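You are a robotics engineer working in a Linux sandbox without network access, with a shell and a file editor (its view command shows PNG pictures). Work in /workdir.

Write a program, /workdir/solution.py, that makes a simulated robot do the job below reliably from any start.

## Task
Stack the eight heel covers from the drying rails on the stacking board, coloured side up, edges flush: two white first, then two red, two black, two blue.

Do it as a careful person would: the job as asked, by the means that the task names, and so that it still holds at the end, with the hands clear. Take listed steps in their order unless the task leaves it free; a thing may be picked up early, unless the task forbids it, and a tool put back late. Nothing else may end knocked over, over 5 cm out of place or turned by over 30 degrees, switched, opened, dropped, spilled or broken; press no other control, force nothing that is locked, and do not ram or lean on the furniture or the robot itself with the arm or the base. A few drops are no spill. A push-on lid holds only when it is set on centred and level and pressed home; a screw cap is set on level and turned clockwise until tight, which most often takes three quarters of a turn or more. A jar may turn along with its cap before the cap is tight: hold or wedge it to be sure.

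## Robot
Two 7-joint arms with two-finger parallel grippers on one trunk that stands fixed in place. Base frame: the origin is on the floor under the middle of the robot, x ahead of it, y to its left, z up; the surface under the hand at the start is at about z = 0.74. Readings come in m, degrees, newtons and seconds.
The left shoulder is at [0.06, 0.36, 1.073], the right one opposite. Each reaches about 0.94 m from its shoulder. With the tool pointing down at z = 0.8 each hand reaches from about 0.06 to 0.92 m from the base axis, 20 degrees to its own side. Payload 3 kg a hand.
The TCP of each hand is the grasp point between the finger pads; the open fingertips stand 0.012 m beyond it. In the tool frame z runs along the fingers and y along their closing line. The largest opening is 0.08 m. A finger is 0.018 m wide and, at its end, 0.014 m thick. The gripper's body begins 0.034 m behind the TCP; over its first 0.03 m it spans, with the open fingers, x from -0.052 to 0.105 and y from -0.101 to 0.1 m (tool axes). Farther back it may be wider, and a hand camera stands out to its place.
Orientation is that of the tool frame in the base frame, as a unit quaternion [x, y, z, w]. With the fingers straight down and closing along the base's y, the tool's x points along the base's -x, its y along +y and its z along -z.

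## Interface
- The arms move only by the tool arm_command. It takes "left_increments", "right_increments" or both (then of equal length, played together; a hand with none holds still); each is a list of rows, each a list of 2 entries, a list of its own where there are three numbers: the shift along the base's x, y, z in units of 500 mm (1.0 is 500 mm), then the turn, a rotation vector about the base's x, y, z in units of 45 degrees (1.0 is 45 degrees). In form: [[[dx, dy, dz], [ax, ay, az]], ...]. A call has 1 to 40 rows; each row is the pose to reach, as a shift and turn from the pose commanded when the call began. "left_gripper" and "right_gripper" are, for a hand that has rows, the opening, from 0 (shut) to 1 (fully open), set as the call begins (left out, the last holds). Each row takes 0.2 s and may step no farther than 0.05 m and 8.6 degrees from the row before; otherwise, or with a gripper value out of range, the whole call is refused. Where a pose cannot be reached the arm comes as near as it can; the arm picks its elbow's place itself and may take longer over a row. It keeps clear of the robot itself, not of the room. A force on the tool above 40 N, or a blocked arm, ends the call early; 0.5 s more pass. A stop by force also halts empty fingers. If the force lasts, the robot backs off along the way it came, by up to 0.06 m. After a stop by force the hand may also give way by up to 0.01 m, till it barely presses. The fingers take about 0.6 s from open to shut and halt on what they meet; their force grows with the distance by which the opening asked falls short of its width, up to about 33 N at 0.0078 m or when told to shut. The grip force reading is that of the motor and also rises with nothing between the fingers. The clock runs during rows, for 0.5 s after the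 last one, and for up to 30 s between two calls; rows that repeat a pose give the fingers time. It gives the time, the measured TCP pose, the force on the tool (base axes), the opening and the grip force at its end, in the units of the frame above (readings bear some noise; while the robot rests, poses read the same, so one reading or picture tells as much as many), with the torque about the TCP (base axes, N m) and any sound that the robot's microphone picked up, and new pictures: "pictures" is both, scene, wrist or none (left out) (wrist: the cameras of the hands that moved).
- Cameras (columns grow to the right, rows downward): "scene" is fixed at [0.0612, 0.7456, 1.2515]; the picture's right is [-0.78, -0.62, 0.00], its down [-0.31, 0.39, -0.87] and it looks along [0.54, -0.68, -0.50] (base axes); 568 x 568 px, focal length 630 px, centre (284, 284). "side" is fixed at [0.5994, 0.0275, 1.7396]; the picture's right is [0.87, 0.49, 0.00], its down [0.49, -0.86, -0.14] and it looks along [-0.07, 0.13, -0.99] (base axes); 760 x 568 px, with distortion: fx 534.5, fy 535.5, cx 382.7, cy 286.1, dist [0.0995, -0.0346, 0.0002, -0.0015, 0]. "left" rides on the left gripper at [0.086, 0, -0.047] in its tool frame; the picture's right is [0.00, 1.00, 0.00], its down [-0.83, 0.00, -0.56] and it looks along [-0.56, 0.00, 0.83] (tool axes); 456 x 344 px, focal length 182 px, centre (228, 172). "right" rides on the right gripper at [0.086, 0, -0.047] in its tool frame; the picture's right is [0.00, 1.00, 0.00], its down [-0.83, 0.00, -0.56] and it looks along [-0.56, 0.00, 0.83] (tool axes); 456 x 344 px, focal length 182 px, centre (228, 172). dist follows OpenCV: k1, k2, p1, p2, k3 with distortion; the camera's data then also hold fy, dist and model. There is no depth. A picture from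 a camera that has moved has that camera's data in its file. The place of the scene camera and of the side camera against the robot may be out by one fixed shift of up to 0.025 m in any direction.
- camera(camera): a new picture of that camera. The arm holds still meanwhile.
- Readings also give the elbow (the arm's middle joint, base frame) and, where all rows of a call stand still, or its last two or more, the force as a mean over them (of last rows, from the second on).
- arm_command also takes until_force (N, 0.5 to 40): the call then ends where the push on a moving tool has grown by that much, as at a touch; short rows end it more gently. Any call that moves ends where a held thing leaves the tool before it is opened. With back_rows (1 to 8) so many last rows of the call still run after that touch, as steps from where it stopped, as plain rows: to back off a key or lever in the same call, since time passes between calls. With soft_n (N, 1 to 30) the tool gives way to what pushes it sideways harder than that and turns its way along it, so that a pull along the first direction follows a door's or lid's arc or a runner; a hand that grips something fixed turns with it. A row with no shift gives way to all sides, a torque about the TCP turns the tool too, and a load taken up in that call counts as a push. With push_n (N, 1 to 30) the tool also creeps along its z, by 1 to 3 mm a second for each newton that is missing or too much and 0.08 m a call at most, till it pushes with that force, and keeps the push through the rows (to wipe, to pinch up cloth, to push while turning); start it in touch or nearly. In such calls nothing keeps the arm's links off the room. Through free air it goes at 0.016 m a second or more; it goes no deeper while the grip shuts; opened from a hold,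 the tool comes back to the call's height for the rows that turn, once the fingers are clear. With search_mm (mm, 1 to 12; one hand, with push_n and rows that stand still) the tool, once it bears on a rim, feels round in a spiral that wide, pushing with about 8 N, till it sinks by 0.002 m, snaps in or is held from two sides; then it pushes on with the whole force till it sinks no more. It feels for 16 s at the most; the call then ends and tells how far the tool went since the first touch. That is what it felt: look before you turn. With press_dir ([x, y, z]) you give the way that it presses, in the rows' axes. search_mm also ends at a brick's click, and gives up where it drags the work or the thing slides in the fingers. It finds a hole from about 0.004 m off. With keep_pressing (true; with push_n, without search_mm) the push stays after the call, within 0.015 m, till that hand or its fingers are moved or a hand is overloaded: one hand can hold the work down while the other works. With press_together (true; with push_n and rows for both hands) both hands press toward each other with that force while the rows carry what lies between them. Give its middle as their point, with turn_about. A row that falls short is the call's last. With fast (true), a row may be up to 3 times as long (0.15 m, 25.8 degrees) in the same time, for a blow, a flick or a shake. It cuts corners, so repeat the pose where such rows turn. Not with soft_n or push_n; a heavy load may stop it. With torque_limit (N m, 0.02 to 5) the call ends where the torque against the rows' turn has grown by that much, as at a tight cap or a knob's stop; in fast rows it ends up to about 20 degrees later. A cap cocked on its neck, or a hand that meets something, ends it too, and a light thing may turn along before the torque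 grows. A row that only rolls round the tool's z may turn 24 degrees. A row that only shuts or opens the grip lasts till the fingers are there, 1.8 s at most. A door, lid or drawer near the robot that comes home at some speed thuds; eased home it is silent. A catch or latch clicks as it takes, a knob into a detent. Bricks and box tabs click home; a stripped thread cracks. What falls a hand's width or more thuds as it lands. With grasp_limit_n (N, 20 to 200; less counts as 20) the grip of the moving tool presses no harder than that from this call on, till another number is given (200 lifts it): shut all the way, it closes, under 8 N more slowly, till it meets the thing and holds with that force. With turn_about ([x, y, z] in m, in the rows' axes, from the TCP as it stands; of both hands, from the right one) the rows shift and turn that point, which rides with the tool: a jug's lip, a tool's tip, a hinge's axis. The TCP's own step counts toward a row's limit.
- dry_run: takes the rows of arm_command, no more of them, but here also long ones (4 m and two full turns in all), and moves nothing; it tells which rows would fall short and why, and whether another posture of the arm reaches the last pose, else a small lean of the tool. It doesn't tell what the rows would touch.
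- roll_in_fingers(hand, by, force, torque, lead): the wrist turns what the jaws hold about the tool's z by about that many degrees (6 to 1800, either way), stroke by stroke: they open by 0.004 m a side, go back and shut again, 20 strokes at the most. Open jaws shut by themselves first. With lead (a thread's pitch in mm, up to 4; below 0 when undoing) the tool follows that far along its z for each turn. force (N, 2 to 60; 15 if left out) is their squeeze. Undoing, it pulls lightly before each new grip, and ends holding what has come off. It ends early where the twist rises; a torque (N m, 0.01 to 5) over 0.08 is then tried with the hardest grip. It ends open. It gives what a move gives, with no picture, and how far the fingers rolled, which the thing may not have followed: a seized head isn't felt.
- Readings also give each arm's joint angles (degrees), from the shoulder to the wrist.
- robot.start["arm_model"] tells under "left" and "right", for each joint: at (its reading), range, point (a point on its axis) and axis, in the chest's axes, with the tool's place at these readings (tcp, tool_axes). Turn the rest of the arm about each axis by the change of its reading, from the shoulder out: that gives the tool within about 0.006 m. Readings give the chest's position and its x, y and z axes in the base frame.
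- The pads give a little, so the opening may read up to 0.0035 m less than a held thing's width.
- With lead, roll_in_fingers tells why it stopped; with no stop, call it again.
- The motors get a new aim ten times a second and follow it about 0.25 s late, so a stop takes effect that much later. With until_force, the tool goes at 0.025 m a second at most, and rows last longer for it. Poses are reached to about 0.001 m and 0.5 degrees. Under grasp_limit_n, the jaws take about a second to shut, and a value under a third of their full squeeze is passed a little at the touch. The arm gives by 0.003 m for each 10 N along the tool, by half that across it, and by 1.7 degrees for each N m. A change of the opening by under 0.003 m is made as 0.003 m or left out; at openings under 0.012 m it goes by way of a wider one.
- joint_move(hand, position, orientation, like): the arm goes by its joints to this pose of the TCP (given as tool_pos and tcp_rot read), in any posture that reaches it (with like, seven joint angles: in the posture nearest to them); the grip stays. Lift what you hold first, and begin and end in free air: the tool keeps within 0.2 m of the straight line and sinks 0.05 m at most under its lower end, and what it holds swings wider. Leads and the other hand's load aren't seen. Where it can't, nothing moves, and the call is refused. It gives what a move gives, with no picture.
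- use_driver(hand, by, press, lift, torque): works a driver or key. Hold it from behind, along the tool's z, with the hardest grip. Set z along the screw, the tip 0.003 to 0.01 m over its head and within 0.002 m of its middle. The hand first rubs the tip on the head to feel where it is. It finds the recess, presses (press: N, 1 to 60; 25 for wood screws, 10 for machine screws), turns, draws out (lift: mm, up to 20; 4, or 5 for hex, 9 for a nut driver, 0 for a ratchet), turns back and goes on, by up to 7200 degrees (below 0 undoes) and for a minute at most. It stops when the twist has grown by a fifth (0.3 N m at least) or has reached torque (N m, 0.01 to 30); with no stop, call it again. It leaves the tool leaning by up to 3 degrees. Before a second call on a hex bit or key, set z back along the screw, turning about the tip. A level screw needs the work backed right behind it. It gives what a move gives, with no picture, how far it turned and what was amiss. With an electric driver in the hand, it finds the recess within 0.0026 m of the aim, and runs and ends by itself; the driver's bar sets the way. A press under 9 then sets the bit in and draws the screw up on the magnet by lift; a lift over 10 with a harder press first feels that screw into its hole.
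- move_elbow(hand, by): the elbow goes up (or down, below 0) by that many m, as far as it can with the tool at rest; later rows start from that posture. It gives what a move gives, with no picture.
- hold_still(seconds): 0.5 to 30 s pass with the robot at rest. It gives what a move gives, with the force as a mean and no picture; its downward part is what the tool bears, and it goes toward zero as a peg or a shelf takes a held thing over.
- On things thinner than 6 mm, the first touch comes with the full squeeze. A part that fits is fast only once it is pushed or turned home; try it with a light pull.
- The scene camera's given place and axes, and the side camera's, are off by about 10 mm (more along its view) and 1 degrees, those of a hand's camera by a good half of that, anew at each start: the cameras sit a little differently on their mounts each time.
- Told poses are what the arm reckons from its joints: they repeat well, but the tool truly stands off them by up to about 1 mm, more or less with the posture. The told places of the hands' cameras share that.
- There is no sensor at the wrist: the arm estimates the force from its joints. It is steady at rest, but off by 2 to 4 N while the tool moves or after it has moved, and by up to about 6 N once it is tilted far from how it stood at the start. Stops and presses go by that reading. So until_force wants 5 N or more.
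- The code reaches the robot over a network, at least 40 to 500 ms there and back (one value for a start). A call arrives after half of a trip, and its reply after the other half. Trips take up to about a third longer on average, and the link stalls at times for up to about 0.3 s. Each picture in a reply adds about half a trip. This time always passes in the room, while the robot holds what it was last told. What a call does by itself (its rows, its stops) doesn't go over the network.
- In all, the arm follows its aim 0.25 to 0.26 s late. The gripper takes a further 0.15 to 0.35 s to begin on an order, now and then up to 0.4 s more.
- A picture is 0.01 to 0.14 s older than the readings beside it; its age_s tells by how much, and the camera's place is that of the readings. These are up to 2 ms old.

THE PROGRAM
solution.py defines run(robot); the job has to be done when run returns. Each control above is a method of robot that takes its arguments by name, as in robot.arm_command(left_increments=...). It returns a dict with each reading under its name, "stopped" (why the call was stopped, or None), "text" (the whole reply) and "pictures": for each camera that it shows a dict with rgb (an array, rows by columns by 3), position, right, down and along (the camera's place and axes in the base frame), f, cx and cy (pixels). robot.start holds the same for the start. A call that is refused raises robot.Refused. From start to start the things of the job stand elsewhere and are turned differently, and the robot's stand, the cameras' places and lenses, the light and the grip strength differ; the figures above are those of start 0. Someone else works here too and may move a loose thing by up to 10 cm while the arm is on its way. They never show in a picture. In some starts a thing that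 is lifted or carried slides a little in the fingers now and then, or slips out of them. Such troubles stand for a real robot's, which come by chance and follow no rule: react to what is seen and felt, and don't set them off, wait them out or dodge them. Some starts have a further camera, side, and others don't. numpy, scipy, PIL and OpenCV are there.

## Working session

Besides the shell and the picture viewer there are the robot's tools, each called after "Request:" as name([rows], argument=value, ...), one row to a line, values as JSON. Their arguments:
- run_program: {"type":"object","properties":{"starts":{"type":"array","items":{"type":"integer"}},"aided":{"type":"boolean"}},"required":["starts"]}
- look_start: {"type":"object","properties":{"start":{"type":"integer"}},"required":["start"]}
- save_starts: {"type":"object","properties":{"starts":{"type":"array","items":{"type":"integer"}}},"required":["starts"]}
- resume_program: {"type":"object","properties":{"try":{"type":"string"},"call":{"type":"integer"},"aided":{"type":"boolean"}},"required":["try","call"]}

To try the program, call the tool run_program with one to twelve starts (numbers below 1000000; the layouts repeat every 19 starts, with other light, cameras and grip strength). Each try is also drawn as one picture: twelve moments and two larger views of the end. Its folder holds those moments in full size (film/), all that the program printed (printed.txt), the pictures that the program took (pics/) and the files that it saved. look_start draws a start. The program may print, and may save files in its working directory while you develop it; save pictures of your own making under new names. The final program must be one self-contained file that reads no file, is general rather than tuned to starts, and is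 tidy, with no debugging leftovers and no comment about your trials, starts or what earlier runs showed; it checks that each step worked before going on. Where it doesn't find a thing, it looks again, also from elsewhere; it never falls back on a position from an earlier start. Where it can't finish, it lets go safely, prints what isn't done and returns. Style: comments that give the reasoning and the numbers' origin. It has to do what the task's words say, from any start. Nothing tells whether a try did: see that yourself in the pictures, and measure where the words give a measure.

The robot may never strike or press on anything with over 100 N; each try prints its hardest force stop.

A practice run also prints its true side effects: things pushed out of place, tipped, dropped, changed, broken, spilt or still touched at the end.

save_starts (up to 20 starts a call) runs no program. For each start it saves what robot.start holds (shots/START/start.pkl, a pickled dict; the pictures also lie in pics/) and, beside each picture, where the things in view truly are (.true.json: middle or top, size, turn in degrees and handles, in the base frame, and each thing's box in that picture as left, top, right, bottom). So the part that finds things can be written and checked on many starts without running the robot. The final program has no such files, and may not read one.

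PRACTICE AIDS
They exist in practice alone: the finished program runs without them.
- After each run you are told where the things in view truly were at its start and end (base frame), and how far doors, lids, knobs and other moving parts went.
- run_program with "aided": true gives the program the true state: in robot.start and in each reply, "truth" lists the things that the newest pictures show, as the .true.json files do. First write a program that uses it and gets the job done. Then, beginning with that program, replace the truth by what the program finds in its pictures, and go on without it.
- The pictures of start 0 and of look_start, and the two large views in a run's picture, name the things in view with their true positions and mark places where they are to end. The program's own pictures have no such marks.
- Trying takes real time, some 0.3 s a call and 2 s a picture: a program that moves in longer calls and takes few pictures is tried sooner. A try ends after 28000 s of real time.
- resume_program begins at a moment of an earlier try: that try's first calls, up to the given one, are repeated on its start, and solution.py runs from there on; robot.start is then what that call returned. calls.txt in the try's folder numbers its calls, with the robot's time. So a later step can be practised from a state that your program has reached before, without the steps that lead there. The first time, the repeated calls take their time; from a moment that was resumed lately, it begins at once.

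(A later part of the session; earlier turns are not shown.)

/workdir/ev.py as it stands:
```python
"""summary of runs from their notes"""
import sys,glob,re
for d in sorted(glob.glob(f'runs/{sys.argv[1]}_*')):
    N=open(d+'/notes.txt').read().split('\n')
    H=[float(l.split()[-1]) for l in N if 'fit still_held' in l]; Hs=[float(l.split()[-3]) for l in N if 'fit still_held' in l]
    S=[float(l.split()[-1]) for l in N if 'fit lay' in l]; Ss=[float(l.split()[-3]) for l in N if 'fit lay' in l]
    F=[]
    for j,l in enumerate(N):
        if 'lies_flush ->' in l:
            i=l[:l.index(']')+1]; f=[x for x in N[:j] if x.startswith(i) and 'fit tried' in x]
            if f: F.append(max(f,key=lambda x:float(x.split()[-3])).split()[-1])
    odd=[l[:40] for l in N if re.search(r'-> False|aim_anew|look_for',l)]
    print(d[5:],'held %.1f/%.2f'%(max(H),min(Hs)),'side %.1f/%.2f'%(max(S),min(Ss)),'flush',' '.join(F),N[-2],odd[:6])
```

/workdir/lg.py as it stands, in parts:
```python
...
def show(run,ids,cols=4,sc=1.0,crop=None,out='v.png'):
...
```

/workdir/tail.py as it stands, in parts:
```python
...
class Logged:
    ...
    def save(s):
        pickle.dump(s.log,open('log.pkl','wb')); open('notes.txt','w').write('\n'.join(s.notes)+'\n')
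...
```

Request:
run_program(starts=[201,202,203,204,205,206,207,208])

```text
start 201: the program ran to its end; ended at 318 s after 127 calls; force stops 0; side effects: none; picture: runs/014_start201/film.png
truly, at the start (base frame, m): heel cover middle [0.495, 0.295, 0.77], its own corners [[0.464, 0.317, 0.771], [0.438, 0.271, 0.77], [0.552, 0.272, 0.77], [0.526, 0.317, 0.771]], 100% lying open; heel cover middle [0.495, -0.157, 0.77], its own corners [[0.464, -0.135, 0.771], [0.438, -0.181, 0.77], [0.552, -0.18, 0.77], [0.526, -0.135, 0.771]], 100% lying open; heel cover middle [0.495, 0.373, 0.77], its own corners [[0.464, 0.395, 0.771], [0.438, 0.349, 0.77], [0.552, 0.35, 0.77], [0.526, 0.395, 0.771]], 100% lying open; heel cover middle [0.495, -0.313, 0.77], its own corners [[0.464, -0.291, 0.771], [0.438, -0.337, 0.77], [0.552, -0.336, 0.77], [0.526, -0.291, 0.771]], 100% lying open; heel cover middle [0.495, 0.139, 0.77], its own corners [[0.464, 0.161, 0.771], [0.438, 0.115, 0.77], [0.552, 0.116, 0.77], [0.526, 0.161, 0.771]], 100% lying open; heel cover middle [0.495, -0.235, 0.77], its own corners [[0.464, -0.213, 0.771], [0.438, -0.259, 0.77], [0.552, -0.258, 0.77], [0.526, -0.213, 0.771]], 100% lying open; heel cover middle [0.495, 0.217, 0.77], its own corners [[0.464, 0.239, 0.771], [0.438, 0.193, 0.77], [0.552, 0.194, 0.77], [0.526, 0.239, 0.771]], 100% lying open; heel cover middle [0.495, -0.391, 0.77], its own corners [[0.464, -0.369, 0.771], [0.438, -0.415, 0.77], [0.552, -0.414, 0.77], [0.526, -0.369, 0.771]], 100% lying open; stacking board middle [0.454, -0.022, 0.747], turned -86.0 degrees
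truly, at the end (base frame, m): heel cover middle [0.518, 0.002, 0.757], its own corners [[0.486, 0.023, 0.757], [0.462, -0.023, 0.756], [0.577, -0.018, 0.757], [0.548, 0.026, 0.757]], 100% lying open; heel cover middle [0.518, 0.003, 0.756], its own corners [[0.486, 0.024, 0.756], [0.462, -0.023, 0.756], [0.576, -0.018, 0.756], [0.548, 0.026, 0.756]], 100% lying open; heel cover middle [0.517, 0.002, 0.758], its own corners [[0.486, 0.024, 0.758], [0.461, -0.023, 0.757], [0.576, -0.018, 0.757], [0.547, 0.026, 0.758]], 100% lying open; heel cover middle [0.518, 0.002, 0.759], its own corners [[0.486, 0.023, 0.759], [0.461, -0.023, 0.758], [0.576, -0.019, 0.758], [0.548, 0.026, 0.759]], 100% lying open; heel cover middle [0.518, 0.002, 0.761], its own corners [[0.487, 0.023, 0.761], [0.462, -0.023, 0.761], [0.576, -0.019, 0.761], [0.548, 0.026, 0.761]], 100% lying open; heel cover middle [0.518, 0.002, 0.76], its own corners [[0.486, 0.023, 0.76], [0.461, -0.023, 0.759], [0.576, -0.019, 0.76], [0.548, 0.025, 0.76]], 100% lying open; heel cover middle [0.518, 0.002, 0.762], its own corners [[0.486, 0.023, 0.762], [0.461, -0.023, 0.762], [0.576, -0.019, 0.762], [0.548, 0.026, 0.762]], 100% lying open; heel cover middle [0.518, 0.002, 0.763], its own corners [[0.486, 0.023, 0.763], [0.462, -0.023, 0.763], [0.577, -0.018, 0.763], [0.548, 0.026, 0.763]], 100% lying open; stacking board middle [0.518, 0.007, 0.747], turned -87.0 degrees
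All eight covers are stacked.

start 202: the program ran to its end; ended at 563 s after 185 calls; force stops 0; side effects: none; picture: runs/014_start202/film.png
truly, at the start (base frame, m): heel cover middle [0.695, 0.394, 0.77], its own corners [[0.664, 0.417, 0.771], [0.638, 0.371, 0.77], [0.752, 0.371, 0.77], [0.726, 0.417, 0.771]], 100% lying open; heel cover middle [0.695, -0.058, 0.77], its own corners [[0.664, -0.035, 0.771], [0.638, -0.081, 0.77], [0.752, -0.081, 0.77], [0.726, -0.035, 0.771]], 100% lying open; heel cover middle [0.695, 0.472, 0.77], its own corners [[0.664, 0.495, 0.771], [0.638, 0.449, 0.77], [0.752, 0.449, 0.77], [0.726, 0.495, 0.771]], 100% lying open; heel cover middle [0.695, -0.214, 0.77], its own corners [[0.664, -0.191, 0.771], [0.638, -0.237, 0.77], [0.752, -0.237, 0.77], [0.726, -0.191, 0.771]], 100% lying open; heel cover middle [0.695, 0.238, 0.77], its own corners [[0.664, 0.261, 0.771], [0.638, 0.215, 0.77], [0.752, 0.215, 0.77], [0.726, 0.261, 0.771]], 100% lying open; heel cover middle [0.695, -0.136, 0.77], its own corners [[0.664, -0.113, 0.771], [0.638, -0.159, 0.77], [0.752, -0.159, 0.77], [0.726, -0.113, 0.771]], 100% lying open; heel cover middle [0.695, 0.316, 0.77], its own corners [[0.664, 0.339, 0.771], [0.638, 0.293, 0.77], [0.752, 0.293, 0.77], [0.726, 0.339, 0.771]], 100% lying open; heel cover middle [0.695, -0.292, 0.77], its own corners [[0.664, -0.269, 0.771], [0.638, -0.315, 0.77], [0.752, -0.315, 0.77], [0.726, -0.269, 0.771]], 100% lying open; stacking board middle [0.597, 0.081, 0.747], turned 43.0 degrees; silver trim plate middle [0.515, 0.84, 0.744], turned -112.0 degrees
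truly, at the end (base frame, m): heel cover middle [0.597, 0.083, 0.757], its own corners [[0.601, 0.045, 0.756], [0.653, 0.057, 0.757], [0.574, 0.141, 0.756], [0.559, 0.09, 0.757]], 100% lying open; heel cover middle [0.598, 0.081, 0.756], its own corners [[0.602, 0.043, 0.756], [0.653, 0.055, 0.756], [0.575, 0.139, 0.756], [0.56, 0.088, 0.756]], 100% lying open; heel cover middle [0.597, 0.082, 0.758], its own corners [[0.601, 0.044, 0.757], [0.653, 0.055, 0.757], [0.575, 0.14, 0.757], [0.559, 0.09, 0.758]], 100% lying open; heel cover middle [0.597, 0.081, 0.759], its own corners [[0.601, 0.043, 0.758], [0.652, 0.055, 0.758], [0.575, 0.139, 0.759], [0.559, 0.089, 0.759]], 100% lying open; heel cover middle [0.597, 0.083, 0.761], its own corners [[0.602, 0.045, 0.761], [0.653, 0.056, 0.76], [0.576, 0.14, 0.761], [0.56, 0.09, 0.761]], 100% lying open; heel cover middle [0.597, 0.081, 0.76], its own corners [[0.602, 0.043, 0.759], [0.653, 0.055, 0.759], [0.574, 0.139, 0.76], [0.559, 0.088, 0.76]], 100% lying open; heel cover middle [0.598, 0.083, 0.762], its own corners [[0.602, 0.045, 0.762], [0.653, 0.056, 0.762], [0.576, 0.14, 0.762], [0.56, 0.09, 0.762]], 100% lying open; heel cover middle [0.597, 0.081, 0.763], its own corners [[0.601, 0.043, 0.763], [0.653, 0.055, 0.763], [0.574, 0.138, 0.763], [0.559, 0.088, 0.763]], 100% lying open; stacking board middle [0.597, 0.081, 0.747], turned 43.0 degrees
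All eight covers are stacked.

start 203: the program ran to its end; ended at 547 s after 193 calls; force stops 0; side effects: none; picture: runs/014_start203/film.png
truly, at the start (base frame, m): heel cover middle [0.545, 0.344, 0.77], its own corners [[0.514, 0.367, 0.771], [0.488, 0.321, 0.77], [0.602, 0.321, 0.77], [0.576, 0.367, 0.771]], 100% lying open; heel cover middle [0.545, -0.108, 0.77], its own corners [[0.514, -0.085, 0.771], [0.488, -0.131, 0.77], [0.602, -0.131, 0.77], [0.576, -0.085, 0.771]], 100% lying open; heel cover middle [0.545, 0.422, 0.77], its own corners [[0.514, 0.445, 0.771], [0.488, 0.399, 0.77], [0.602, 0.399, 0.77], [0.576, 0.445, 0.771]], 100% lying open; heel cover middle [0.545, -0.264, 0.77], its own corners [[0.514, -0.241, 0.771], [0.488, -0.287, 0.77], [0.602, -0.287, 0.77], [0.576, -0.241, 0.771]], 100% lying open; heel cover middle [0.545, 0.188, 0.77], its own corners [[0.514, 0.211, 0.771], [0.488, 0.165, 0.77], [0.602, 0.165, 0.77], [0.576, 0.211, 0.771]], 100% lying open; heel cover middle [0.545, -0.186, 0.77], its own corners [[0.514, -0.163, 0.771], [0.488, -0.209, 0.77], [0.602, -0.209, 0.77], [0.576, -0.163, 0.771]], 100% lying open; heel cover middle [0.545, 0.266, 0.77], its own corners [[0.514, 0.289, 0.771], [0.488, 0.243, 0.77], [0.602, 0.243, 0.77], [0.576, 0.289, 0.771]], 100% lying open; heel cover middle [0.545, -0.342, 0.77], its own corners [[0.514, -0.319, 0.771], [0.488, -0.365, 0.77], [0.602, -0.365, 0.77], [0.576, -0.319, 0.771]], 100% lying open; stacking board middle [0.513, 0.039, 0.747], turned 75.0 degrees
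truly, at the end (base frame, m): heel cover middle [0.513, 0.041, 0.757], its own corners [[0.538, 0.012, 0.756], [0.575, 0.049, 0.757], [0.464, 0.077, 0.757], [0.478, 0.027, 0.756]], 100% lying open; heel cover middle [0.514, 0.042, 0.756], its own corners [[0.538, 0.012, 0.756], [0.575, 0.05, 0.756], [0.464, 0.078, 0.756], [0.478, 0.027, 0.756]], 100% lying open; heel cover middle [0.513, 0.041, 0.758], its own corners [[0.537, 0.012, 0.757], [0.574, 0.049, 0.758], [0.463, 0.078, 0.758], [0.477, 0.027, 0.757]], 100% lying open; heel cover middle [0.514, 0.04, 0.759], its own corners [[0.538, 0.011, 0.759], [0.575, 0.049, 0.759], [0.464, 0.077, 0.759], [0.478, 0.026, 0.758]], 100% lying open; heel cover middle [0.513, 0.041, 0.761], its own corners [[0.538, 0.011, 0.761], [0.574, 0.049, 0.761], [0.464, 0.078, 0.761], [0.478, 0.027, 0.761]], 100% lying open; heel cover middle [0.513, 0.041, 0.76], its own corners [[0.538, 0.011, 0.76], [0.574, 0.049, 0.76], [0.463, 0.076, 0.76], [0.478, 0.026, 0.76]], 100% lying open; heel cover middle [0.513, 0.04, 0.762], its own corners [[0.537, 0.011, 0.762], [0.574, 0.048, 0.762], [0.463, 0.077, 0.762], [0.477, 0.027, 0.762]], 100% lying open; heel cover middle [0.513, 0.041, 0.763], its own corners [[0.538, 0.012, 0.763], [0.574, 0.049, 0.763], [0.463, 0.077, 0.763], [0.478, 0.027, 0.763]], 100% lying open; stacking board middle [0.513, 0.039, 0.747], turned 75.0 degrees; silver trim plate middle [0.365, 0.79, 0.744], turned -112.0 degrees
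All eight covers are stacked.

start 204: the program ran to its end; ended at 341 s after 119 calls; force stops 0; side effects: none; picture: runs/014_start204/film.png
truly, at the start (base frame, m): heel cover middle [0.595, 0.294, 0.77], its own corners [[0.564, 0.317, 0.771], [0.538, 0.271, 0.77], [0.652, 0.271, 0.77], [0.626, 0.317, 0.771]], 100% lying open; heel cover middle [0.595, -0.158, 0.77], its own corners [[0.564, -0.135, 0.771], [0.538, -0.181, 0.77], [0.652, -0.181, 0.77], [0.626, -0.135, 0.771]], 100% lying open; heel cover middle [0.595, 0.372, 0.77], its own corners [[0.564, 0.395, 0.771], [0.538, 0.349, 0.77], [0.652, 0.349, 0.77], [0.626, 0.395, 0.771]], 100% lying open; heel cover middle [0.595, -0.314, 0.77], its own corners [[0.564, -0.291, 0.771], [0.538, -0.337, 0.77], [0.652, -0.337, 0.77], [0.626, -0.291, 0.771]], 100% lying open; heel cover middle [0.595, 0.138, 0.77], its own corners [[0.564, 0.161, 0.771], [0.538, 0.115, 0.77], [0.652, 0.115, 0.77], [0.626, 0.161, 0.771]], 100% lying open; heel cover middle [0.595, -0.236, 0.77], its own corners [[0.564, -0.213, 0.771], [0.538, -0.259, 0.77], [0.652, -0.259, 0.77], [0.626, -0.213, 0.771]], 100% lying open; heel cover middle [0.595, 0.216, 0.77], its own corners [[0.564, 0.239, 0.771], [0.538, 0.193, 0.77], [0.652, 0.193, 0.77], [0.626, 0.239, 0.771]], 100% lying open; heel cover middle [0.595, -0.392, 0.77], its own corners [[0.564, -0.369, 0.771], [0.538, -0.415, 0.77], [0.652, -0.415, 0.77], [0.626, -0.369, 0.771]], 100% lying open; stacking board middle [0.51, -0.05, 0.747], turned -65.0 degrees
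truly, at the end (base frame, m): heel cover middle [0.51, -0.052, 0.757], its own corners [[0.472, -0.044, 0.756], [0.466, -0.096, 0.756], [0.571, -0.051, 0.756], [0.529, -0.02, 0.756]], 100% lying open; heel cover middle [0.511, -0.053, 0.756], its own corners [[0.473, -0.045, 0.756], [0.468, -0.097, 0.756], [0.573, -0.05, 0.756], [0.53, -0.02, 0.756]], 100% lying open; heel cover middle [0.512, -0.052, 0.758], its own corners [[0.475, -0.044, 0.758], [0.469, -0.096, 0.757], [0.574, -0.05, 0.757], [0.531, -0.019, 0.758]], 100% lying open; heel cover middle [0.511, -0.053, 0.759], its own corners [[0.474, -0.045, 0.759], [0.468, -0.097, 0.758], [0.573, -0.051, 0.758], [0.531, -0.02, 0.759]], 100% lying open; heel cover middle [0.511, -0.054, 0.761], its own corners [[0.473, -0.046, 0.761], [0.468, -0.098, 0.76], [0.572, -0.052, 0.76], [0.53, -0.021, 0.761]], 100% lying open; heel cover middle [0.511, -0.053, 0.76], its own corners [[0.474, -0.045, 0.76], [0.468, -0.097, 0.759], [0.573, -0.051, 0.759], [0.531, -0.02, 0.76]], 100% lying open; heel cover middle [0.511, -0.053, 0.762], its own corners [[0.474, -0.045, 0.762], [0.468, -0.097, 0.761], [0.573, -0.051, 0.761], [0.531, -0.02, 0.762]], 100% lying open; heel cover middle [0.512, -0.053, 0.763], its own corners [[0.474, -0.045, 0.763], [0.468, -0.097, 0.763], [0.573, -0.051, 0.763], [0.531, -0.02, 0.763]], 100% lying open; stacking board middle [0.51, -0.05, 0.747], turned -65.0 degrees; silver trim plate middle [0.415, 0.74, 0.744], turned -112.0 degrees; white block heel middle [0.35, 0.81, 0.762], turned -98.0 degrees; white block heel middle [0.265, 0.81, 0.762], turned -65.0 degrees
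All eight covers are stacked.

start 205: the program ran to its end; ended at 293 s after 116 calls; force stops 0; side effects: none; picture: runs/014_start205/film.png
truly, at the start (base frame, m): heel cover middle [0.595, 0.294, 0.77], its own corners [[0.564, 0.317, 0.771], [0.538, 0.271, 0.77], [0.652, 0.271, 0.77], [0.626, 0.317, 0.771]], 100% lying open; heel cover middle [0.595, -0.158, 0.77], its own corners [[0.564, -0.135, 0.771], [0.538, -0.181, 0.77], [0.652, -0.181, 0.77], [0.626, -0.135, 0.771]], 100% lying open; heel cover middle [0.595, 0.372, 0.77], its own corners [[0.564, 0.395, 0.771], [0.538, 0.349, 0.77], [0.652, 0.349, 0.77], [0.626, 0.395, 0.771]], 100% lying open; heel cover middle [0.595, -0.314, 0.77], its own corners [[0.564, -0.291, 0.771], [0.538, -0.337, 0.77], [0.652, -0.337, 0.77], [0.626, -0.291, 0.771]], 100% lying open; heel cover middle [0.595, 0.138, 0.77], its own corners [[0.564, 0.161, 0.771], [0.538, 0.115, 0.77], [0.652, 0.115, 0.77], [0.626, 0.161, 0.771]], 100% lying open; heel cover middle [0.595, -0.236, 0.77], its own corners [[0.564, -0.213, 0.771], [0.538, -0.259, 0.77], [0.652, -0.259, 0.77], [0.626, -0.213, 0.771]], 100% lying open; heel cover middle [0.595, 0.216, 0.77], its own corners [[0.564, 0.239, 0.771], [0.538, 0.193, 0.77], [0.652, 0.193, 0.77], [0.626, 0.239, 0.771]], 100% lying open; heel cover middle [0.595, -0.392, 0.77], its own corners [[0.564, -0.369, 0.771], [0.538, -0.415, 0.77], [0.652, -0.415, 0.77], [0.626, -0.369, 0.771]], 100% lying open; stacking board middle [0.631, -0.004, 0.747], turned -106.0 degrees
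truly, at the end (base frame, m): heel cover middle [0.631, -0.006, 0.757], its own corners [[0.607, 0.024, 0.757], [0.57, -0.012, 0.757], [0.68, -0.044, 0.757], [0.667, 0.007, 0.757]], 100% lying open; heel cover middle [0.631, -0.006, 0.756], its own corners [[0.607, 0.024, 0.756], [0.569, -0.013, 0.756], [0.68, -0.044, 0.756], [0.667, 0.007, 0.756]], 100% lying open; heel cover middle [0.63, -0.006, 0.758], its own corners [[0.607, 0.024, 0.758], [0.569, -0.012, 0.757], [0.679, -0.044, 0.758], [0.666, 0.007, 0.758]], 100% lying open; heel cover middle [0.631, -0.005, 0.759], its own corners [[0.607, 0.025, 0.759], [0.569, -0.012, 0.758], [0.68, -0.043, 0.759], [0.667, 0.008, 0.759]], 100% lying open; heel cover middle [0.631, -0.006, 0.761], its own corners [[0.607, 0.024, 0.761], [0.569, -0.013, 0.76], [0.68, -0.043, 0.761], [0.666, 0.007, 0.761]], 100% lying open; heel cover middle [0.63, -0.005, 0.76], its own corners [[0.606, 0.025, 0.76], [0.569, -0.011, 0.759], [0.679, -0.042, 0.76], [0.666, 0.009, 0.76]], 100% lying open; heel cover middle [0.631, -0.006, 0.762], its own corners [[0.607, 0.024, 0.762], [0.57, -0.013, 0.762], [0.68, -0.044, 0.762], [0.667, 0.007, 0.762]], 100% lying open; heel cover middle [0.631, -0.006, 0.763], its own corners [[0.607, 0.024, 0.763], [0.57, -0.013, 0.763], [0.68, -0.043, 0.763], [0.667, 0.008, 0.763]], 100% lying open; stacking board middle [0.631, -0.004, 0.747], turned -106.0 degrees; silver trim plate middle [0.415, 0.74, 0.744], turned -112.0 degrees
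All eight covers are stacked.

start 206: the program ran to its end; ended at 539 s after 182 calls; force stops 0; side effects: none; picture: runs/014_start206/film.png
truly, at the start (base frame, m): heel cover middle [0.695, 0.294, 0.77], its own corners [[0.664, 0.317, 0.771], [0.638, 0.271, 0.77], [0.752, 0.271, 0.77], [0.726, 0.317, 0.771]], 100% lying open; heel cover middle [0.695, -0.158, 0.77], its own corners [[0.664, -0.135, 0.771], [0.638, -0.181, 0.77], [0.752, -0.181, 0.77], [0.726, -0.135, 0.771]], 100% lying open; heel cover middle [0.695, 0.372, 0.77], its own corners [[0.664, 0.395, 0.771], [0.638, 0.349, 0.77], [0.752, 0.349, 0.77], [0.726, 0.395, 0.771]], 100% lying open; heel cover middle [0.695, -0.314, 0.77], its own corners [[0.664, -0.291, 0.771], [0.638, -0.337, 0.77], [0.752, -0.337, 0.77], [0.726, -0.291, 0.771]], 100% lying open; heel cover middle [0.695, 0.138, 0.77], its own corners [[0.664, 0.161, 0.771], [0.638, 0.115, 0.77], [0.752, 0.115, 0.77], [0.726, 0.161, 0.771]], 100% lying open; heel cover middle [0.695, -0.236, 0.77], its own corners [[0.664, -0.213, 0.771], [0.638, -0.259, 0.77], [0.752, -0.259, 0.77], [0.726, -0.213, 0.771]], 100% lying open; heel cover middle [0.695, 0.216, 0.77], its own corners [[0.664, 0.239, 0.771], [0.638, 0.193, 0.77], [0.752, 0.193, 0.77], [0.726, 0.239, 0.771]], 100% lying open; heel cover middle [0.695, -0.392, 0.77], its own corners [[0.664, -0.369, 0.771], [0.638, -0.415, 0.77], [0.752, -0.415, 0.77], [0.726, -0.369, 0.771]], 100% lying open; stacking board middle [0.622, 0.002, 0.747], turned 73.0 degrees
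truly, at the end (base frame, m): heel cover middle [0.623, 0.005, 0.757], its own corners [[0.646, -0.025, 0.756], [0.685, 0.011, 0.756], [0.575, 0.043, 0.757], [0.587, -0.008, 0.756]], 100% lying open; heel cover middle [0.624, 0.004, 0.756], its own corners [[0.647, -0.026, 0.756], [0.685, 0.01, 0.756], [0.576, 0.043, 0.756], [0.588, -0.009, 0.756]], 100% lying open; heel cover middle [0.623, 0.004, 0.758], its own corners [[0.646, -0.026, 0.757], [0.685, 0.01, 0.757], [0.575, 0.043, 0.758], [0.587, -0.008, 0.757]], 100% lying open; heel cover middle [0.623, 0.003, 0.759], its own corners [[0.647, -0.027, 0.758], [0.685, 0.01, 0.758], [0.575, 0.041, 0.759], [0.588, -0.01, 0.758]], 100% lying open; heel cover middle [0.622, 0.004, 0.761], its own corners [[0.646, -0.026, 0.761], [0.684, 0.01, 0.761], [0.574, 0.043, 0.761], [0.586, -0.008, 0.761]], 100% lying open; heel cover middle [0.623, 0.004, 0.76], its own corners [[0.647, -0.027, 0.759], [0.685, 0.01, 0.759], [0.575, 0.042, 0.76], [0.587, -0.009, 0.759]], 100% lying open; heel cover middle [0.623, 0.004, 0.762], its own corners [[0.646, -0.027, 0.762], [0.684, 0.009, 0.762], [0.575, 0.043, 0.762], [0.587, -0.009, 0.762]], 100% lying open; heel cover middle [0.624, 0.003, 0.763], its own corners [[0.647, -0.027, 0.763], [0.685, 0.01, 0.763], [0.575, 0.041, 0.763], [0.588, -0.01, 0.763]], 100% lying open; stacking board middle [0.622, 0.002, 0.747], turned 73.0 degrees
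All eight covers are stacked.

start 207: the program ran to its end; ended at 308 s after 119 calls; force stops 0; side effects: none; picture: runs/014_start207/film.png
truly, at the start (base frame, m): heel cover middle [0.545, 0.294, 0.77], its own corners [[0.514, 0.317, 0.771], [0.488, 0.271, 0.77], [0.602, 0.271, 0.77], [0.576, 0.317, 0.771]], 100% lying open; heel cover middle [0.545, -0.158, 0.77], its own corners [[0.514, -0.135, 0.771], [0.488, -0.181, 0.77], [0.602, -0.181, 0.77], [0.576, -0.135, 0.771]], 100% lying open; heel cover middle [0.545, 0.372, 0.77], its own corners [[0.514, 0.395, 0.771], [0.488, 0.349, 0.77], [0.602, 0.349, 0.77], [0.576, 0.395, 0.771]], 100% lying open; heel cover middle [0.545, -0.314, 0.77], its own corners [[0.514, -0.291, 0.771], [0.488, -0.337, 0.77], [0.602, -0.337, 0.77], [0.576, -0.291, 0.771]], 100% lying open; heel cover middle [0.545, 0.138, 0.77], its own corners [[0.514, 0.161, 0.771], [0.488, 0.115, 0.77], [0.602, 0.115, 0.77], [0.576, 0.161, 0.771]], 100% lying open; heel cover middle [0.545, -0.236, 0.77], its own corners [[0.514, -0.213, 0.771], [0.488, -0.259, 0.77], [0.602, -0.259, 0.77], [0.576, -0.213, 0.771]], 100% lying open; heel cover middle [0.545, 0.216, 0.77], its own corners [[0.514, 0.239, 0.771], [0.488, 0.193, 0.77], [0.602, 0.193, 0.77], [0.576, 0.239, 0.771]], 100% lying open; heel cover middle [0.545, -0.392, 0.77], its own corners [[0.514, -0.369, 0.771], [0.488, -0.415, 0.77], [0.602, -0.415, 0.77], [0.576, -0.369, 0.771]], 100% lying open; stacking board middle [0.616, -0.004, 0.747], turned -114.0 degrees
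truly, at the end (base frame, m): heel cover middle [0.617, -0.007, 0.757], its own corners [[0.597, 0.025, 0.757], [0.555, -0.006, 0.756], [0.66, -0.051, 0.756], [0.654, 0.001, 0.757]], 100% lying open; heel cover middle [0.616, -0.008, 0.756], its own corners [[0.597, 0.025, 0.756], [0.555, -0.006, 0.756], [0.659, -0.052, 0.756], [0.654, 0.0, 0.756]], 100% lying open; heel cover middle [0.617, -0.008, 0.758], its own corners [[0.598, 0.025, 0.758], [0.555, -0.007, 0.757], [0.661, -0.052, 0.757], [0.654, 0.0, 0.758]], 100% lying open; heel cover middle [0.616, -0.008, 0.759], its own corners [[0.597, 0.025, 0.759], [0.554, -0.006, 0.758], [0.659, -0.052, 0.758], [0.654, 0.0, 0.759]], 100% lying open; heel cover middle [0.617, -0.007, 0.761], its own corners [[0.597, 0.025, 0.761], [0.555, -0.006, 0.76], [0.66, -0.051, 0.761], [0.654, 0.001, 0.761]], 100% lying open; heel cover middle [0.616, -0.009, 0.76], its own corners [[0.597, 0.024, 0.76], [0.555, -0.007, 0.759], [0.66, -0.053, 0.759], [0.654, 0.0, 0.76]], 100% lying open; heel cover middle [0.617, -0.008, 0.762], its own corners [[0.597, 0.024, 0.762], [0.555, -0.007, 0.762], [0.66, -0.052, 0.762], [0.654, 0.0, 0.762]], 100% lying open; heel cover middle [0.616, -0.008, 0.763], its own corners [[0.596, 0.025, 0.763], [0.554, -0.007, 0.763], [0.66, -0.052, 0.763], [0.653, 0.0, 0.763]], 100% lying open; stacking board middle [0.616, -0.004, 0.747], turned -114.0 degrees
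All eight covers are stacked.

start 208: the program ran to its end; ended at 321 s after 117 calls; force stops 0; side effects: none; picture: runs/014_start208/film.png
truly, at the start (base frame, m): heel cover middle [0.645, 0.294, 0.77], its own corners [[0.614, 0.317, 0.771], [0.588, 0.271, 0.77], [0.702, 0.271, 0.77], [0.676, 0.317, 0.771]], 100% lying open; heel cover middle [0.645, -0.158, 0.77], its own corners [[0.614, -0.135, 0.771], [0.588, -0.181, 0.77], [0.702, -0.181, 0.77], [0.676, -0.135, 0.771]], 100% lying open; heel cover middle [0.645, 0.372, 0.77], its own corners [[0.614, 0.395, 0.771], [0.588, 0.349, 0.77], [0.702, 0.349, 0.77], [0.676, 0.395, 0.771]], 100% lying open; heel cover middle [0.645, -0.314, 0.77], its own corners [[0.614, -0.291, 0.771], [0.588, -0.337, 0.77], [0.702, -0.337, 0.77], [0.676, -0.291, 0.771]], 100% lying open; heel cover middle [0.645, 0.138, 0.77], its own corners [[0.614, 0.161, 0.771], [0.588, 0.115, 0.77], [0.702, 0.115, 0.77], [0.676, 0.161, 0.771]], 100% lying open; heel cover middle [0.645, -0.236, 0.77], its own corners [[0.614, -0.213, 0.771], [0.588, -0.259, 0.77], [0.702, -0.259, 0.77], [0.676, -0.213, 0.771]], 100% lying open; heel cover middle [0.645, 0.216, 0.77], its own corners [[0.614, 0.239, 0.771], [0.588, 0.193, 0.77], [0.702, 0.193, 0.77], [0.676, 0.239, 0.771]], 100% lying open; heel cover middle [0.645, -0.392, 0.77], its own corners [[0.614, -0.369, 0.771], [0.588, -0.415, 0.77], [0.702, -0.415, 0.77], [0.676, -0.369, 0.771]], 100% lying open; stacking board middle [0.56, -0.042, 0.747], turned -90.0 degrees
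truly, at the end (base frame, m): heel cover middle [0.561, -0.047, 0.757], its own corners [[0.53, -0.024, 0.756], [0.503, -0.07, 0.756], [0.618, -0.071, 0.756], [0.592, -0.025, 0.757]], 100% lying open; heel cover middle [0.561, -0.046, 0.756], its own corners [[0.53, -0.023, 0.756], [0.504, -0.069, 0.755], [0.618, -0.07, 0.755], [0.592, -0.024, 0.756]], 100% lying open; heel cover middle [0.56, -0.048, 0.758], its own corners [[0.529, -0.025, 0.757], [0.503, -0.07, 0.757], [0.617, -0.071, 0.757], [0.591, -0.025, 0.758]], 100% lying open; heel cover middle [0.56, -0.047, 0.759], its own corners [[0.529, -0.025, 0.758], [0.502, -0.07, 0.758], [0.617, -0.071, 0.758], [0.591, -0.025, 0.759]], 100% lying open; heel cover middle [0.56, -0.047, 0.761], its own corners [[0.529, -0.024, 0.761], [0.503, -0.069, 0.761], [0.617, -0.07, 0.761], [0.591, -0.024, 0.761]], 100% lying open; heel cover middle [0.56, -0.048, 0.76], its own corners [[0.529, -0.025, 0.76], [0.503, -0.071, 0.759], [0.617, -0.071, 0.759], [0.591, -0.026, 0.76]], 100% lying open; heel cover middle [0.56, -0.047, 0.762], its own corners [[0.53, -0.024, 0.762], [0.503, -0.07, 0.762], [0.617, -0.07, 0.762], [0.591, -0.025, 0.762]], 100% lying open; heel cover middle [0.56, -0.048, 0.763], its own corners [[0.529, -0.025, 0.763], [0.503, -0.07, 0.763], [0.617, -0.071, 0.763], [0.591, -0.025, 0.763]], 100% lying open; stacking board middle [0.56, -0.042, 0.747], turned -90.0 degrees
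All eight covers are stacked.
```

```bash
cd /workdir && python ev.py 014; cut -c1-150 runs/014_start201/notes.txt | head -32
```

```text
014_start201 held 2.2/0.44 side 1.6/0.71 flush 1.7 0.8 0.7 1.5 1.6 22.2 1.3 0.9 [127] clock 317.60 []
014_start202 held 1.7/0.46 side 3.5/0.80 flush 1.9 1.4 0.6 1.2 1.3 2.3 1.5 1.2 [185] clock 563.20 []
014_start203 held 2.7/0.33 side 2.5/0.58 flush 1.1 0.7 1.0 1.7 2.6 1.8 1.7 1.6 [193] clock 547.10 ['[63] still_held -> False']
014_start204 held 1.1/0.46 side 2.4/0.90 flush 1.0 24.8 1.4 0.9 1.3 2.0 1.3 1.1 [119] clock 340.80 []
014_start205 held 2.1/0.47 side 1.9/0.78 flush 1.1 0.5 0.6 0.7 2.4 2.0 0.5 0.4 [116] clock 293.40 []
014_start206 held 2.6/0.34 side 2.2/0.91 flush 1.1 1.3 0.4 1.5 1.2 1.1 0.7 1.4 [182] clock 538.50 []
014_start207 held 1.5/0.49 side 1.3/0.70 flush 0.9 0.5 1.5 0.2 0.8 0.6 1.0 1.0 [119] clock 307.70 []
014_start208 held 1.4/0.48 side 1.4/0.83 flush 1.6 0.3 1.2 1.0 1.5 1.0 0.7 1.0 [117] clock 321.10 []
[3] contours -> [[wood (452.5 -21.8 4.3 765.2 1.1 0.0 -0.1)] [white (502.5 -165.4 1.6 766.9 2.9 -1.9 2.1)] [blue (498.3 226.2 0.6 774.0 -2.0 -0.5 -0.8
[3] find_stack -> [wood (452.5 -21.8 4.3 765.2 1.1 0.0 -0.1)]
[6] STOP stopped in row 7 (left hand): the force on the tool changed by as much as was asked; the commanded p
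[11] calibrate -> None
[13] contours -> [[wood (517.9 7.2 3.7 763.5 1.4 -0.4 0.0)] [blue (495.3 227.4 0.5 772.6 1.4 0.2 0.1)] [white (502.7 -165.2 1.4 767.0 2.6 -2.0 1.9)] [
[13] find_stack -> [wood (517.9 7.2 3.7 763.5 1.4 -0.4 0.0)]
[16] STOP stopped in row 7 (left hand): the force on the tool changed by as much as was asked; the commanded p
[21] calibrate -> [(5.6 -4.2 9.6 4.1 1.0 6.1) (517.5 13.7 3.2 755.4 0.0 0.0 0.0)]
[22]    fit tried wood (0.2 -0.0 -0.1 0.0 0.0 -0.0 -0.0) 1.00 mm 0.3
[22] aim -> True
[24] contours -> [[white (495.1 304.8 0.0 771.1 -0.1 0.1 0.5)] [blue (495.3 226.6 0.0 770.4 0.0 0.1 0.8)] [red (495.0 382.9 0.1 771.0 0.0 0.0 0.4)] [b
[26] contours -> [[wood (508.9 10.2 4.0 760.4 0.1 -0.1 0.3)] [white (489.2 -154.5 1.4 772.4 0.1 -0.6 1.4)] [black (491.8 152.0 0.6 767.8 -4.7 4.0 -3.7
[26] find_stack -> [wood (508.9 10.2 4.0 760.4 0.1 -0.1 0.3)]
[29] STOP stopped in row 7 (right hand): the force on the tool changed by as much as was asked; the commanded 
[34] calibrate -> [(6.6 -0.0 8.8 -14.7 -12.7 4.7) (516.6 14.3 3.2 755.3 0.0 0.0 0.0)]
[35]    fit tried wood (-0.1 0.2 0.0 0.0 0.0 -0.0 -0.0) 1.00 mm 0.2
[35] aim -> True
[37] contours -> [[white (494.4 -146.8 0.1 770.8 0.2 0.2 0.7)] [blue (495.3 -381.6 -0.0 769.7 -0.2 -0.1 1.0)] [red (494.9 -302.9 -0.0 770.9 -0.1 0.0 1
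[37] > stack white(494.4 -146.8 0.1 770.8 0.2 0.2 0.7)
[38]    fit tried white (-0.2 0.4 0.0 -0.0 0.3 -0.3 0.1) 1.00 mm 0.4
[38] locate -> True
[41]    fit still_held white (0.3 0.7 -1.0 0.2 -0.9 0.1 -0.4) 0.54 mm 1.9
[41] still_held -> True
[41] pick -> True
[42]    fit lay wood (0.0 0.2 -0.0 0.0 0.0 -0.0 -0.0) 0.88 mm 0.3
[43]    fit still_held white (-0.0 0.8 -1.1 0.2 -0.7 0.1 -0.1) 0.52 mm 2.2
[43] still_held -> True
[47]    fit tried white (-0.3 -0.8 -0.7 0.0 0.0 -0.0 -0.0) 1.00 mm 1.7
[47] lies_flush -> True
[47] > stack white(495.1 304.8 0.0 771.1 -0.1 0.1 0.5)
[50]    fit tried white (-0.2 -0.2 0.0 -0.1 0.2 -0.1 -0.1) 1.00 mm 0.3
[50] locate -> True
```

View /workdir/runs/014_start201/film.png

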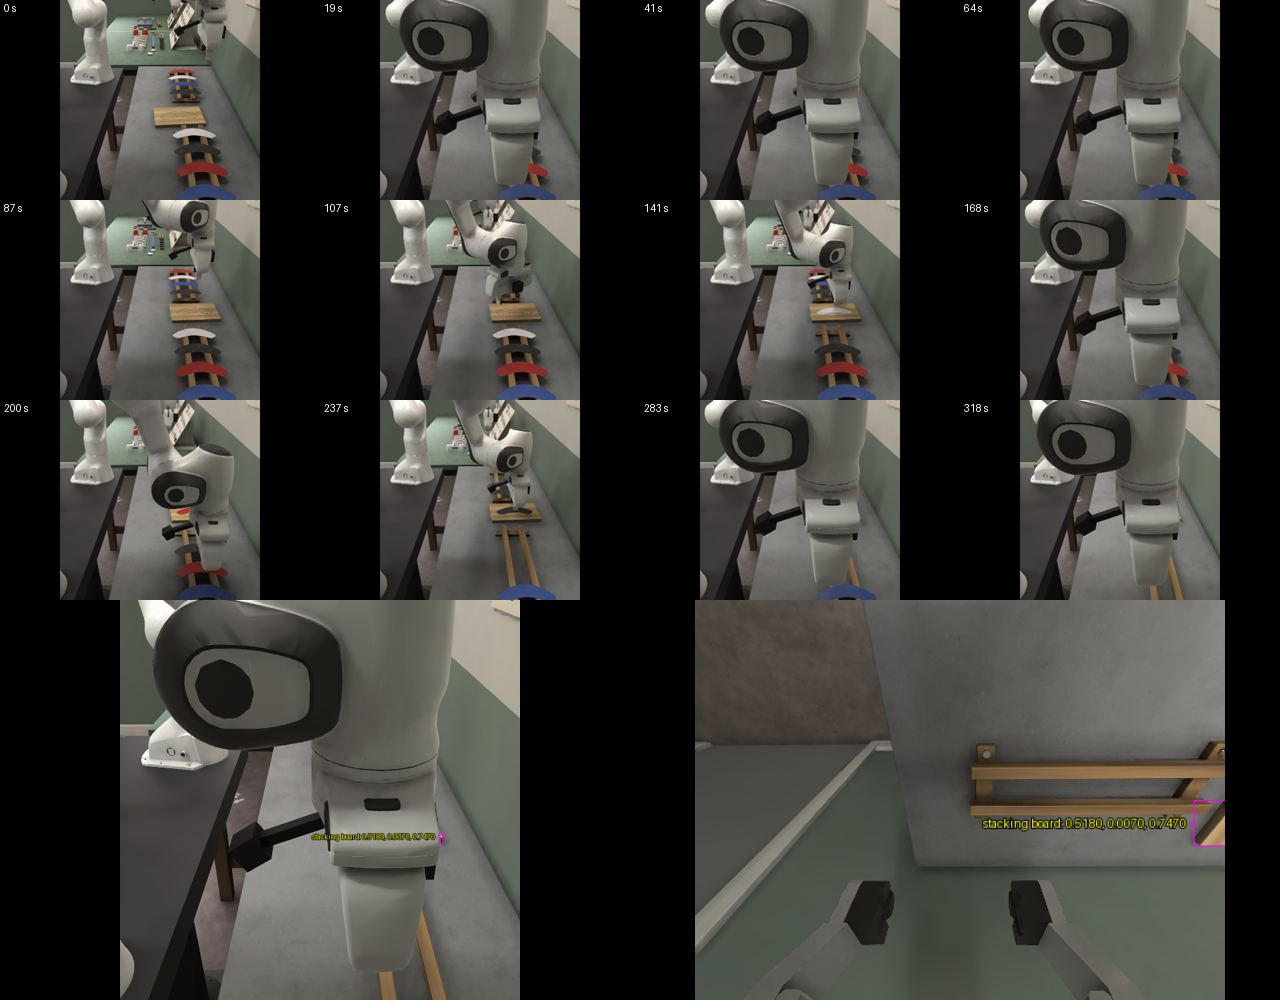

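```bash
cd /workdir && for r in 201 204; do grep -B9 -A6 -E 'mm 2[0-9]\.' runs/014_start$r/notes.txt | grep -E 'tried|flush' | cut -c1-110 | head -16; echo; done; grep -h 'fit still_held' runs/014_start20[36]/notes.txt | awk '$(NF-2)<0.42' | cut -c1-110; python - <<'E'
import lg
from PIL import Image
lg.show('014_start201',[4,8],2,1.0,out='a.png'); lg.show('014_start203',[61,63],2,1.0,out='b.png')
a,b=Image.open('a.png'),Image.open('b.png'); M=Image.new('RGB',(a.width,a.height*2)); M.paste(a,(0,0)); M.paste(b,(0,a.height)); M.save('v.png')
E
```

```text
[105]    fit tried black (-0.4 -0.6 -0.3 0.0 0.0 0.0 -0.0) 0.80 mm 1.1
[105]    fit tried black (0.6 0.4 -0.9 0.0 0.0 0.0 -0.0) 0.80 mm 1.5
[105]    fit tried black (-18.4 -1.1 11.2 -0.0 0.0 0.0 -0.0) 0.91 mm 22.2
[105]    fit tried black (13.0 -0.8 -6.4 0.0 0.0 -0.0 -0.0) 0.81 mm 15.1
[105]    fit tried black (1.5 0.0 2.7 -0.0 -0.0 -0.0 -0.0) 0.35 mm 4.2
[105] lies_flush -> True
[106]    fit tried blue (-0.4 0.1 0.1 -0.1 0.2 0.1 -0.1) 1.00 mm 0.4

[50]    fit tried white (-1.4 0.2 -0.3 -0.0 -0.0 -0.0 0.0) 0.85 mm 1.7
[50]    fit tried white (-0.7 -0.7 -0.8 -0.0 -0.0 -0.0 0.0) 0.85 mm 2.0
[50]    fit tried white (16.8 -1.4 -11.4 0.0 0.0 -0.0 0.0) 0.90 mm 20.6
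[50]    fit tried white (-20.1 -2.1 13.8 -0.0 -0.0 -0.0 0.0) 0.91 mm 24.8
[50]    fit tried white (-5.9 -0.4 -4.0 -0.0 0.0 -0.0 -0.0) 0.17 mm 9.4
[50] lies_flush -> True
[52]    fit tried red (-1.0 0.6 0.0 -0.0 0.3 -0.3 0.4) 0.97 mm 1.2

[63]    fit still_held white (-1.1 0.7 -0.5 -0.9 0.3 -1.4 0.7) 0.33 mm 1.9
[73]    fit still_held white (-0.6 0.4 0.1 -0.4 0.2 -1.2 0.5) 0.35 mm 0.8
[61]    fit still_held white (-0.1 0.4 -0.3 -0.1 -2.4 -4.4 -0.8) 0.34 mm 0.7
```

View /workdir/v.png

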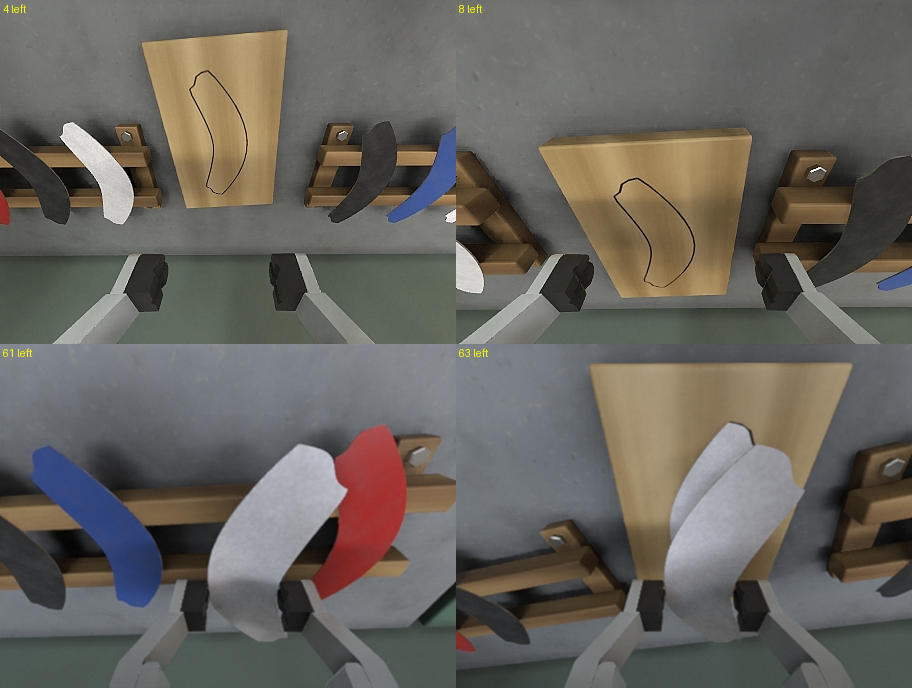

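```bash
cd /workdir && ls runs/014_start202 runs/014_start202/film | head -30; ls runs/014_start202/pics | head -4; grep -h 'fit lay' runs/01[34]_*/notes.txt | awk '$NF>2.0 || $(NF-2)<0.72' | cut -c1-100 | sort -k4,4 | head -30
```

```text
runs/014_start202:
calls.txt
film
film.png
log.pkl
notes.txt
pics
printed.txt
solution.py

runs/014_start202/film:
00_0s.png
01_22s.png
02_51s.png
03_75s.png
04_111s.png
05_150s.png
06_196s.png
07_249s.png
08_311s.png
09_369s.png
10_460s.png
11_563s.png
000_left.json
000_left.png
000_right.json
000_right.png
[102]    fit lay black (-0.2 -1.0 -0.1 -0.0 -0.0 -0.0 -0.0) 0.70 mm 1.1
[102]    fit lay black (0.3 -2.1 0.1 0.0 0.0 0.0 -0.0) 0.95 mm 2.3
[123]    fit lay black (-0.7 1.5 -0.5 -0.0 0.0 0.0 -0.0) 0.83 mm 2.3
[133]    fit lay black (-0.4 1.5 -0.5 0.0 0.0 0.0 -0.0) 0.81 mm 2.1
[140]    fit lay black (1.1 1.5 0.6 0.0 -0.0 -0.0 0.0) 0.80 mm 2.6
[141]    fit lay black (1.2 1.2 0.7 -0.0 0.0 0.0 0.0) 0.83 mm 2.6
[143]    fit lay black (-0.4 1.5 -0.5 0.0 0.0 0.0 -0.0) 0.88 mm 2.2
[150]    fit lay black (0.1 1.4 0.8 -0.0 0.0 -0.0 0.0) 0.72 mm 2.5
[153]    fit lay black (-0.4 1.5 -0.5 0.0 0.0 0.0 -0.0) 0.92 mm 2.1
[159]    fit lay black (3.2 0.9 -0.6 -0.0 0.0 -0.0 0.0) 0.80 mm 3.5
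[168]    fit lay black (0.6 2.1 -0.2 -0.0 0.0 -0.0 0.0) 0.58 mm 2.4
[173]    fit lay black (-0.4 1.6 -0.5 0.0 0.0 0.0 -0.0) 0.85 mm 2.3
[118]    fit lay red (0.2 1.4 0.6 0.0 -0.0 -0.0 -0.0) 1.00 mm 2.2
[78]    fit lay red (0.3 1.5 -0.5 0.0 0.0 0.0 -0.0) 0.91 mm 2.1
[57]    fit lay white (-1.7 0.6 -0.6 -0.0 -0.0 -0.0 0.0) 1.00 mm 2.4
[65]    fit lay white (0.4 -0.2 0.1 0.0 0.0 -0.0 -0.0) 0.71 mm 0.5
```

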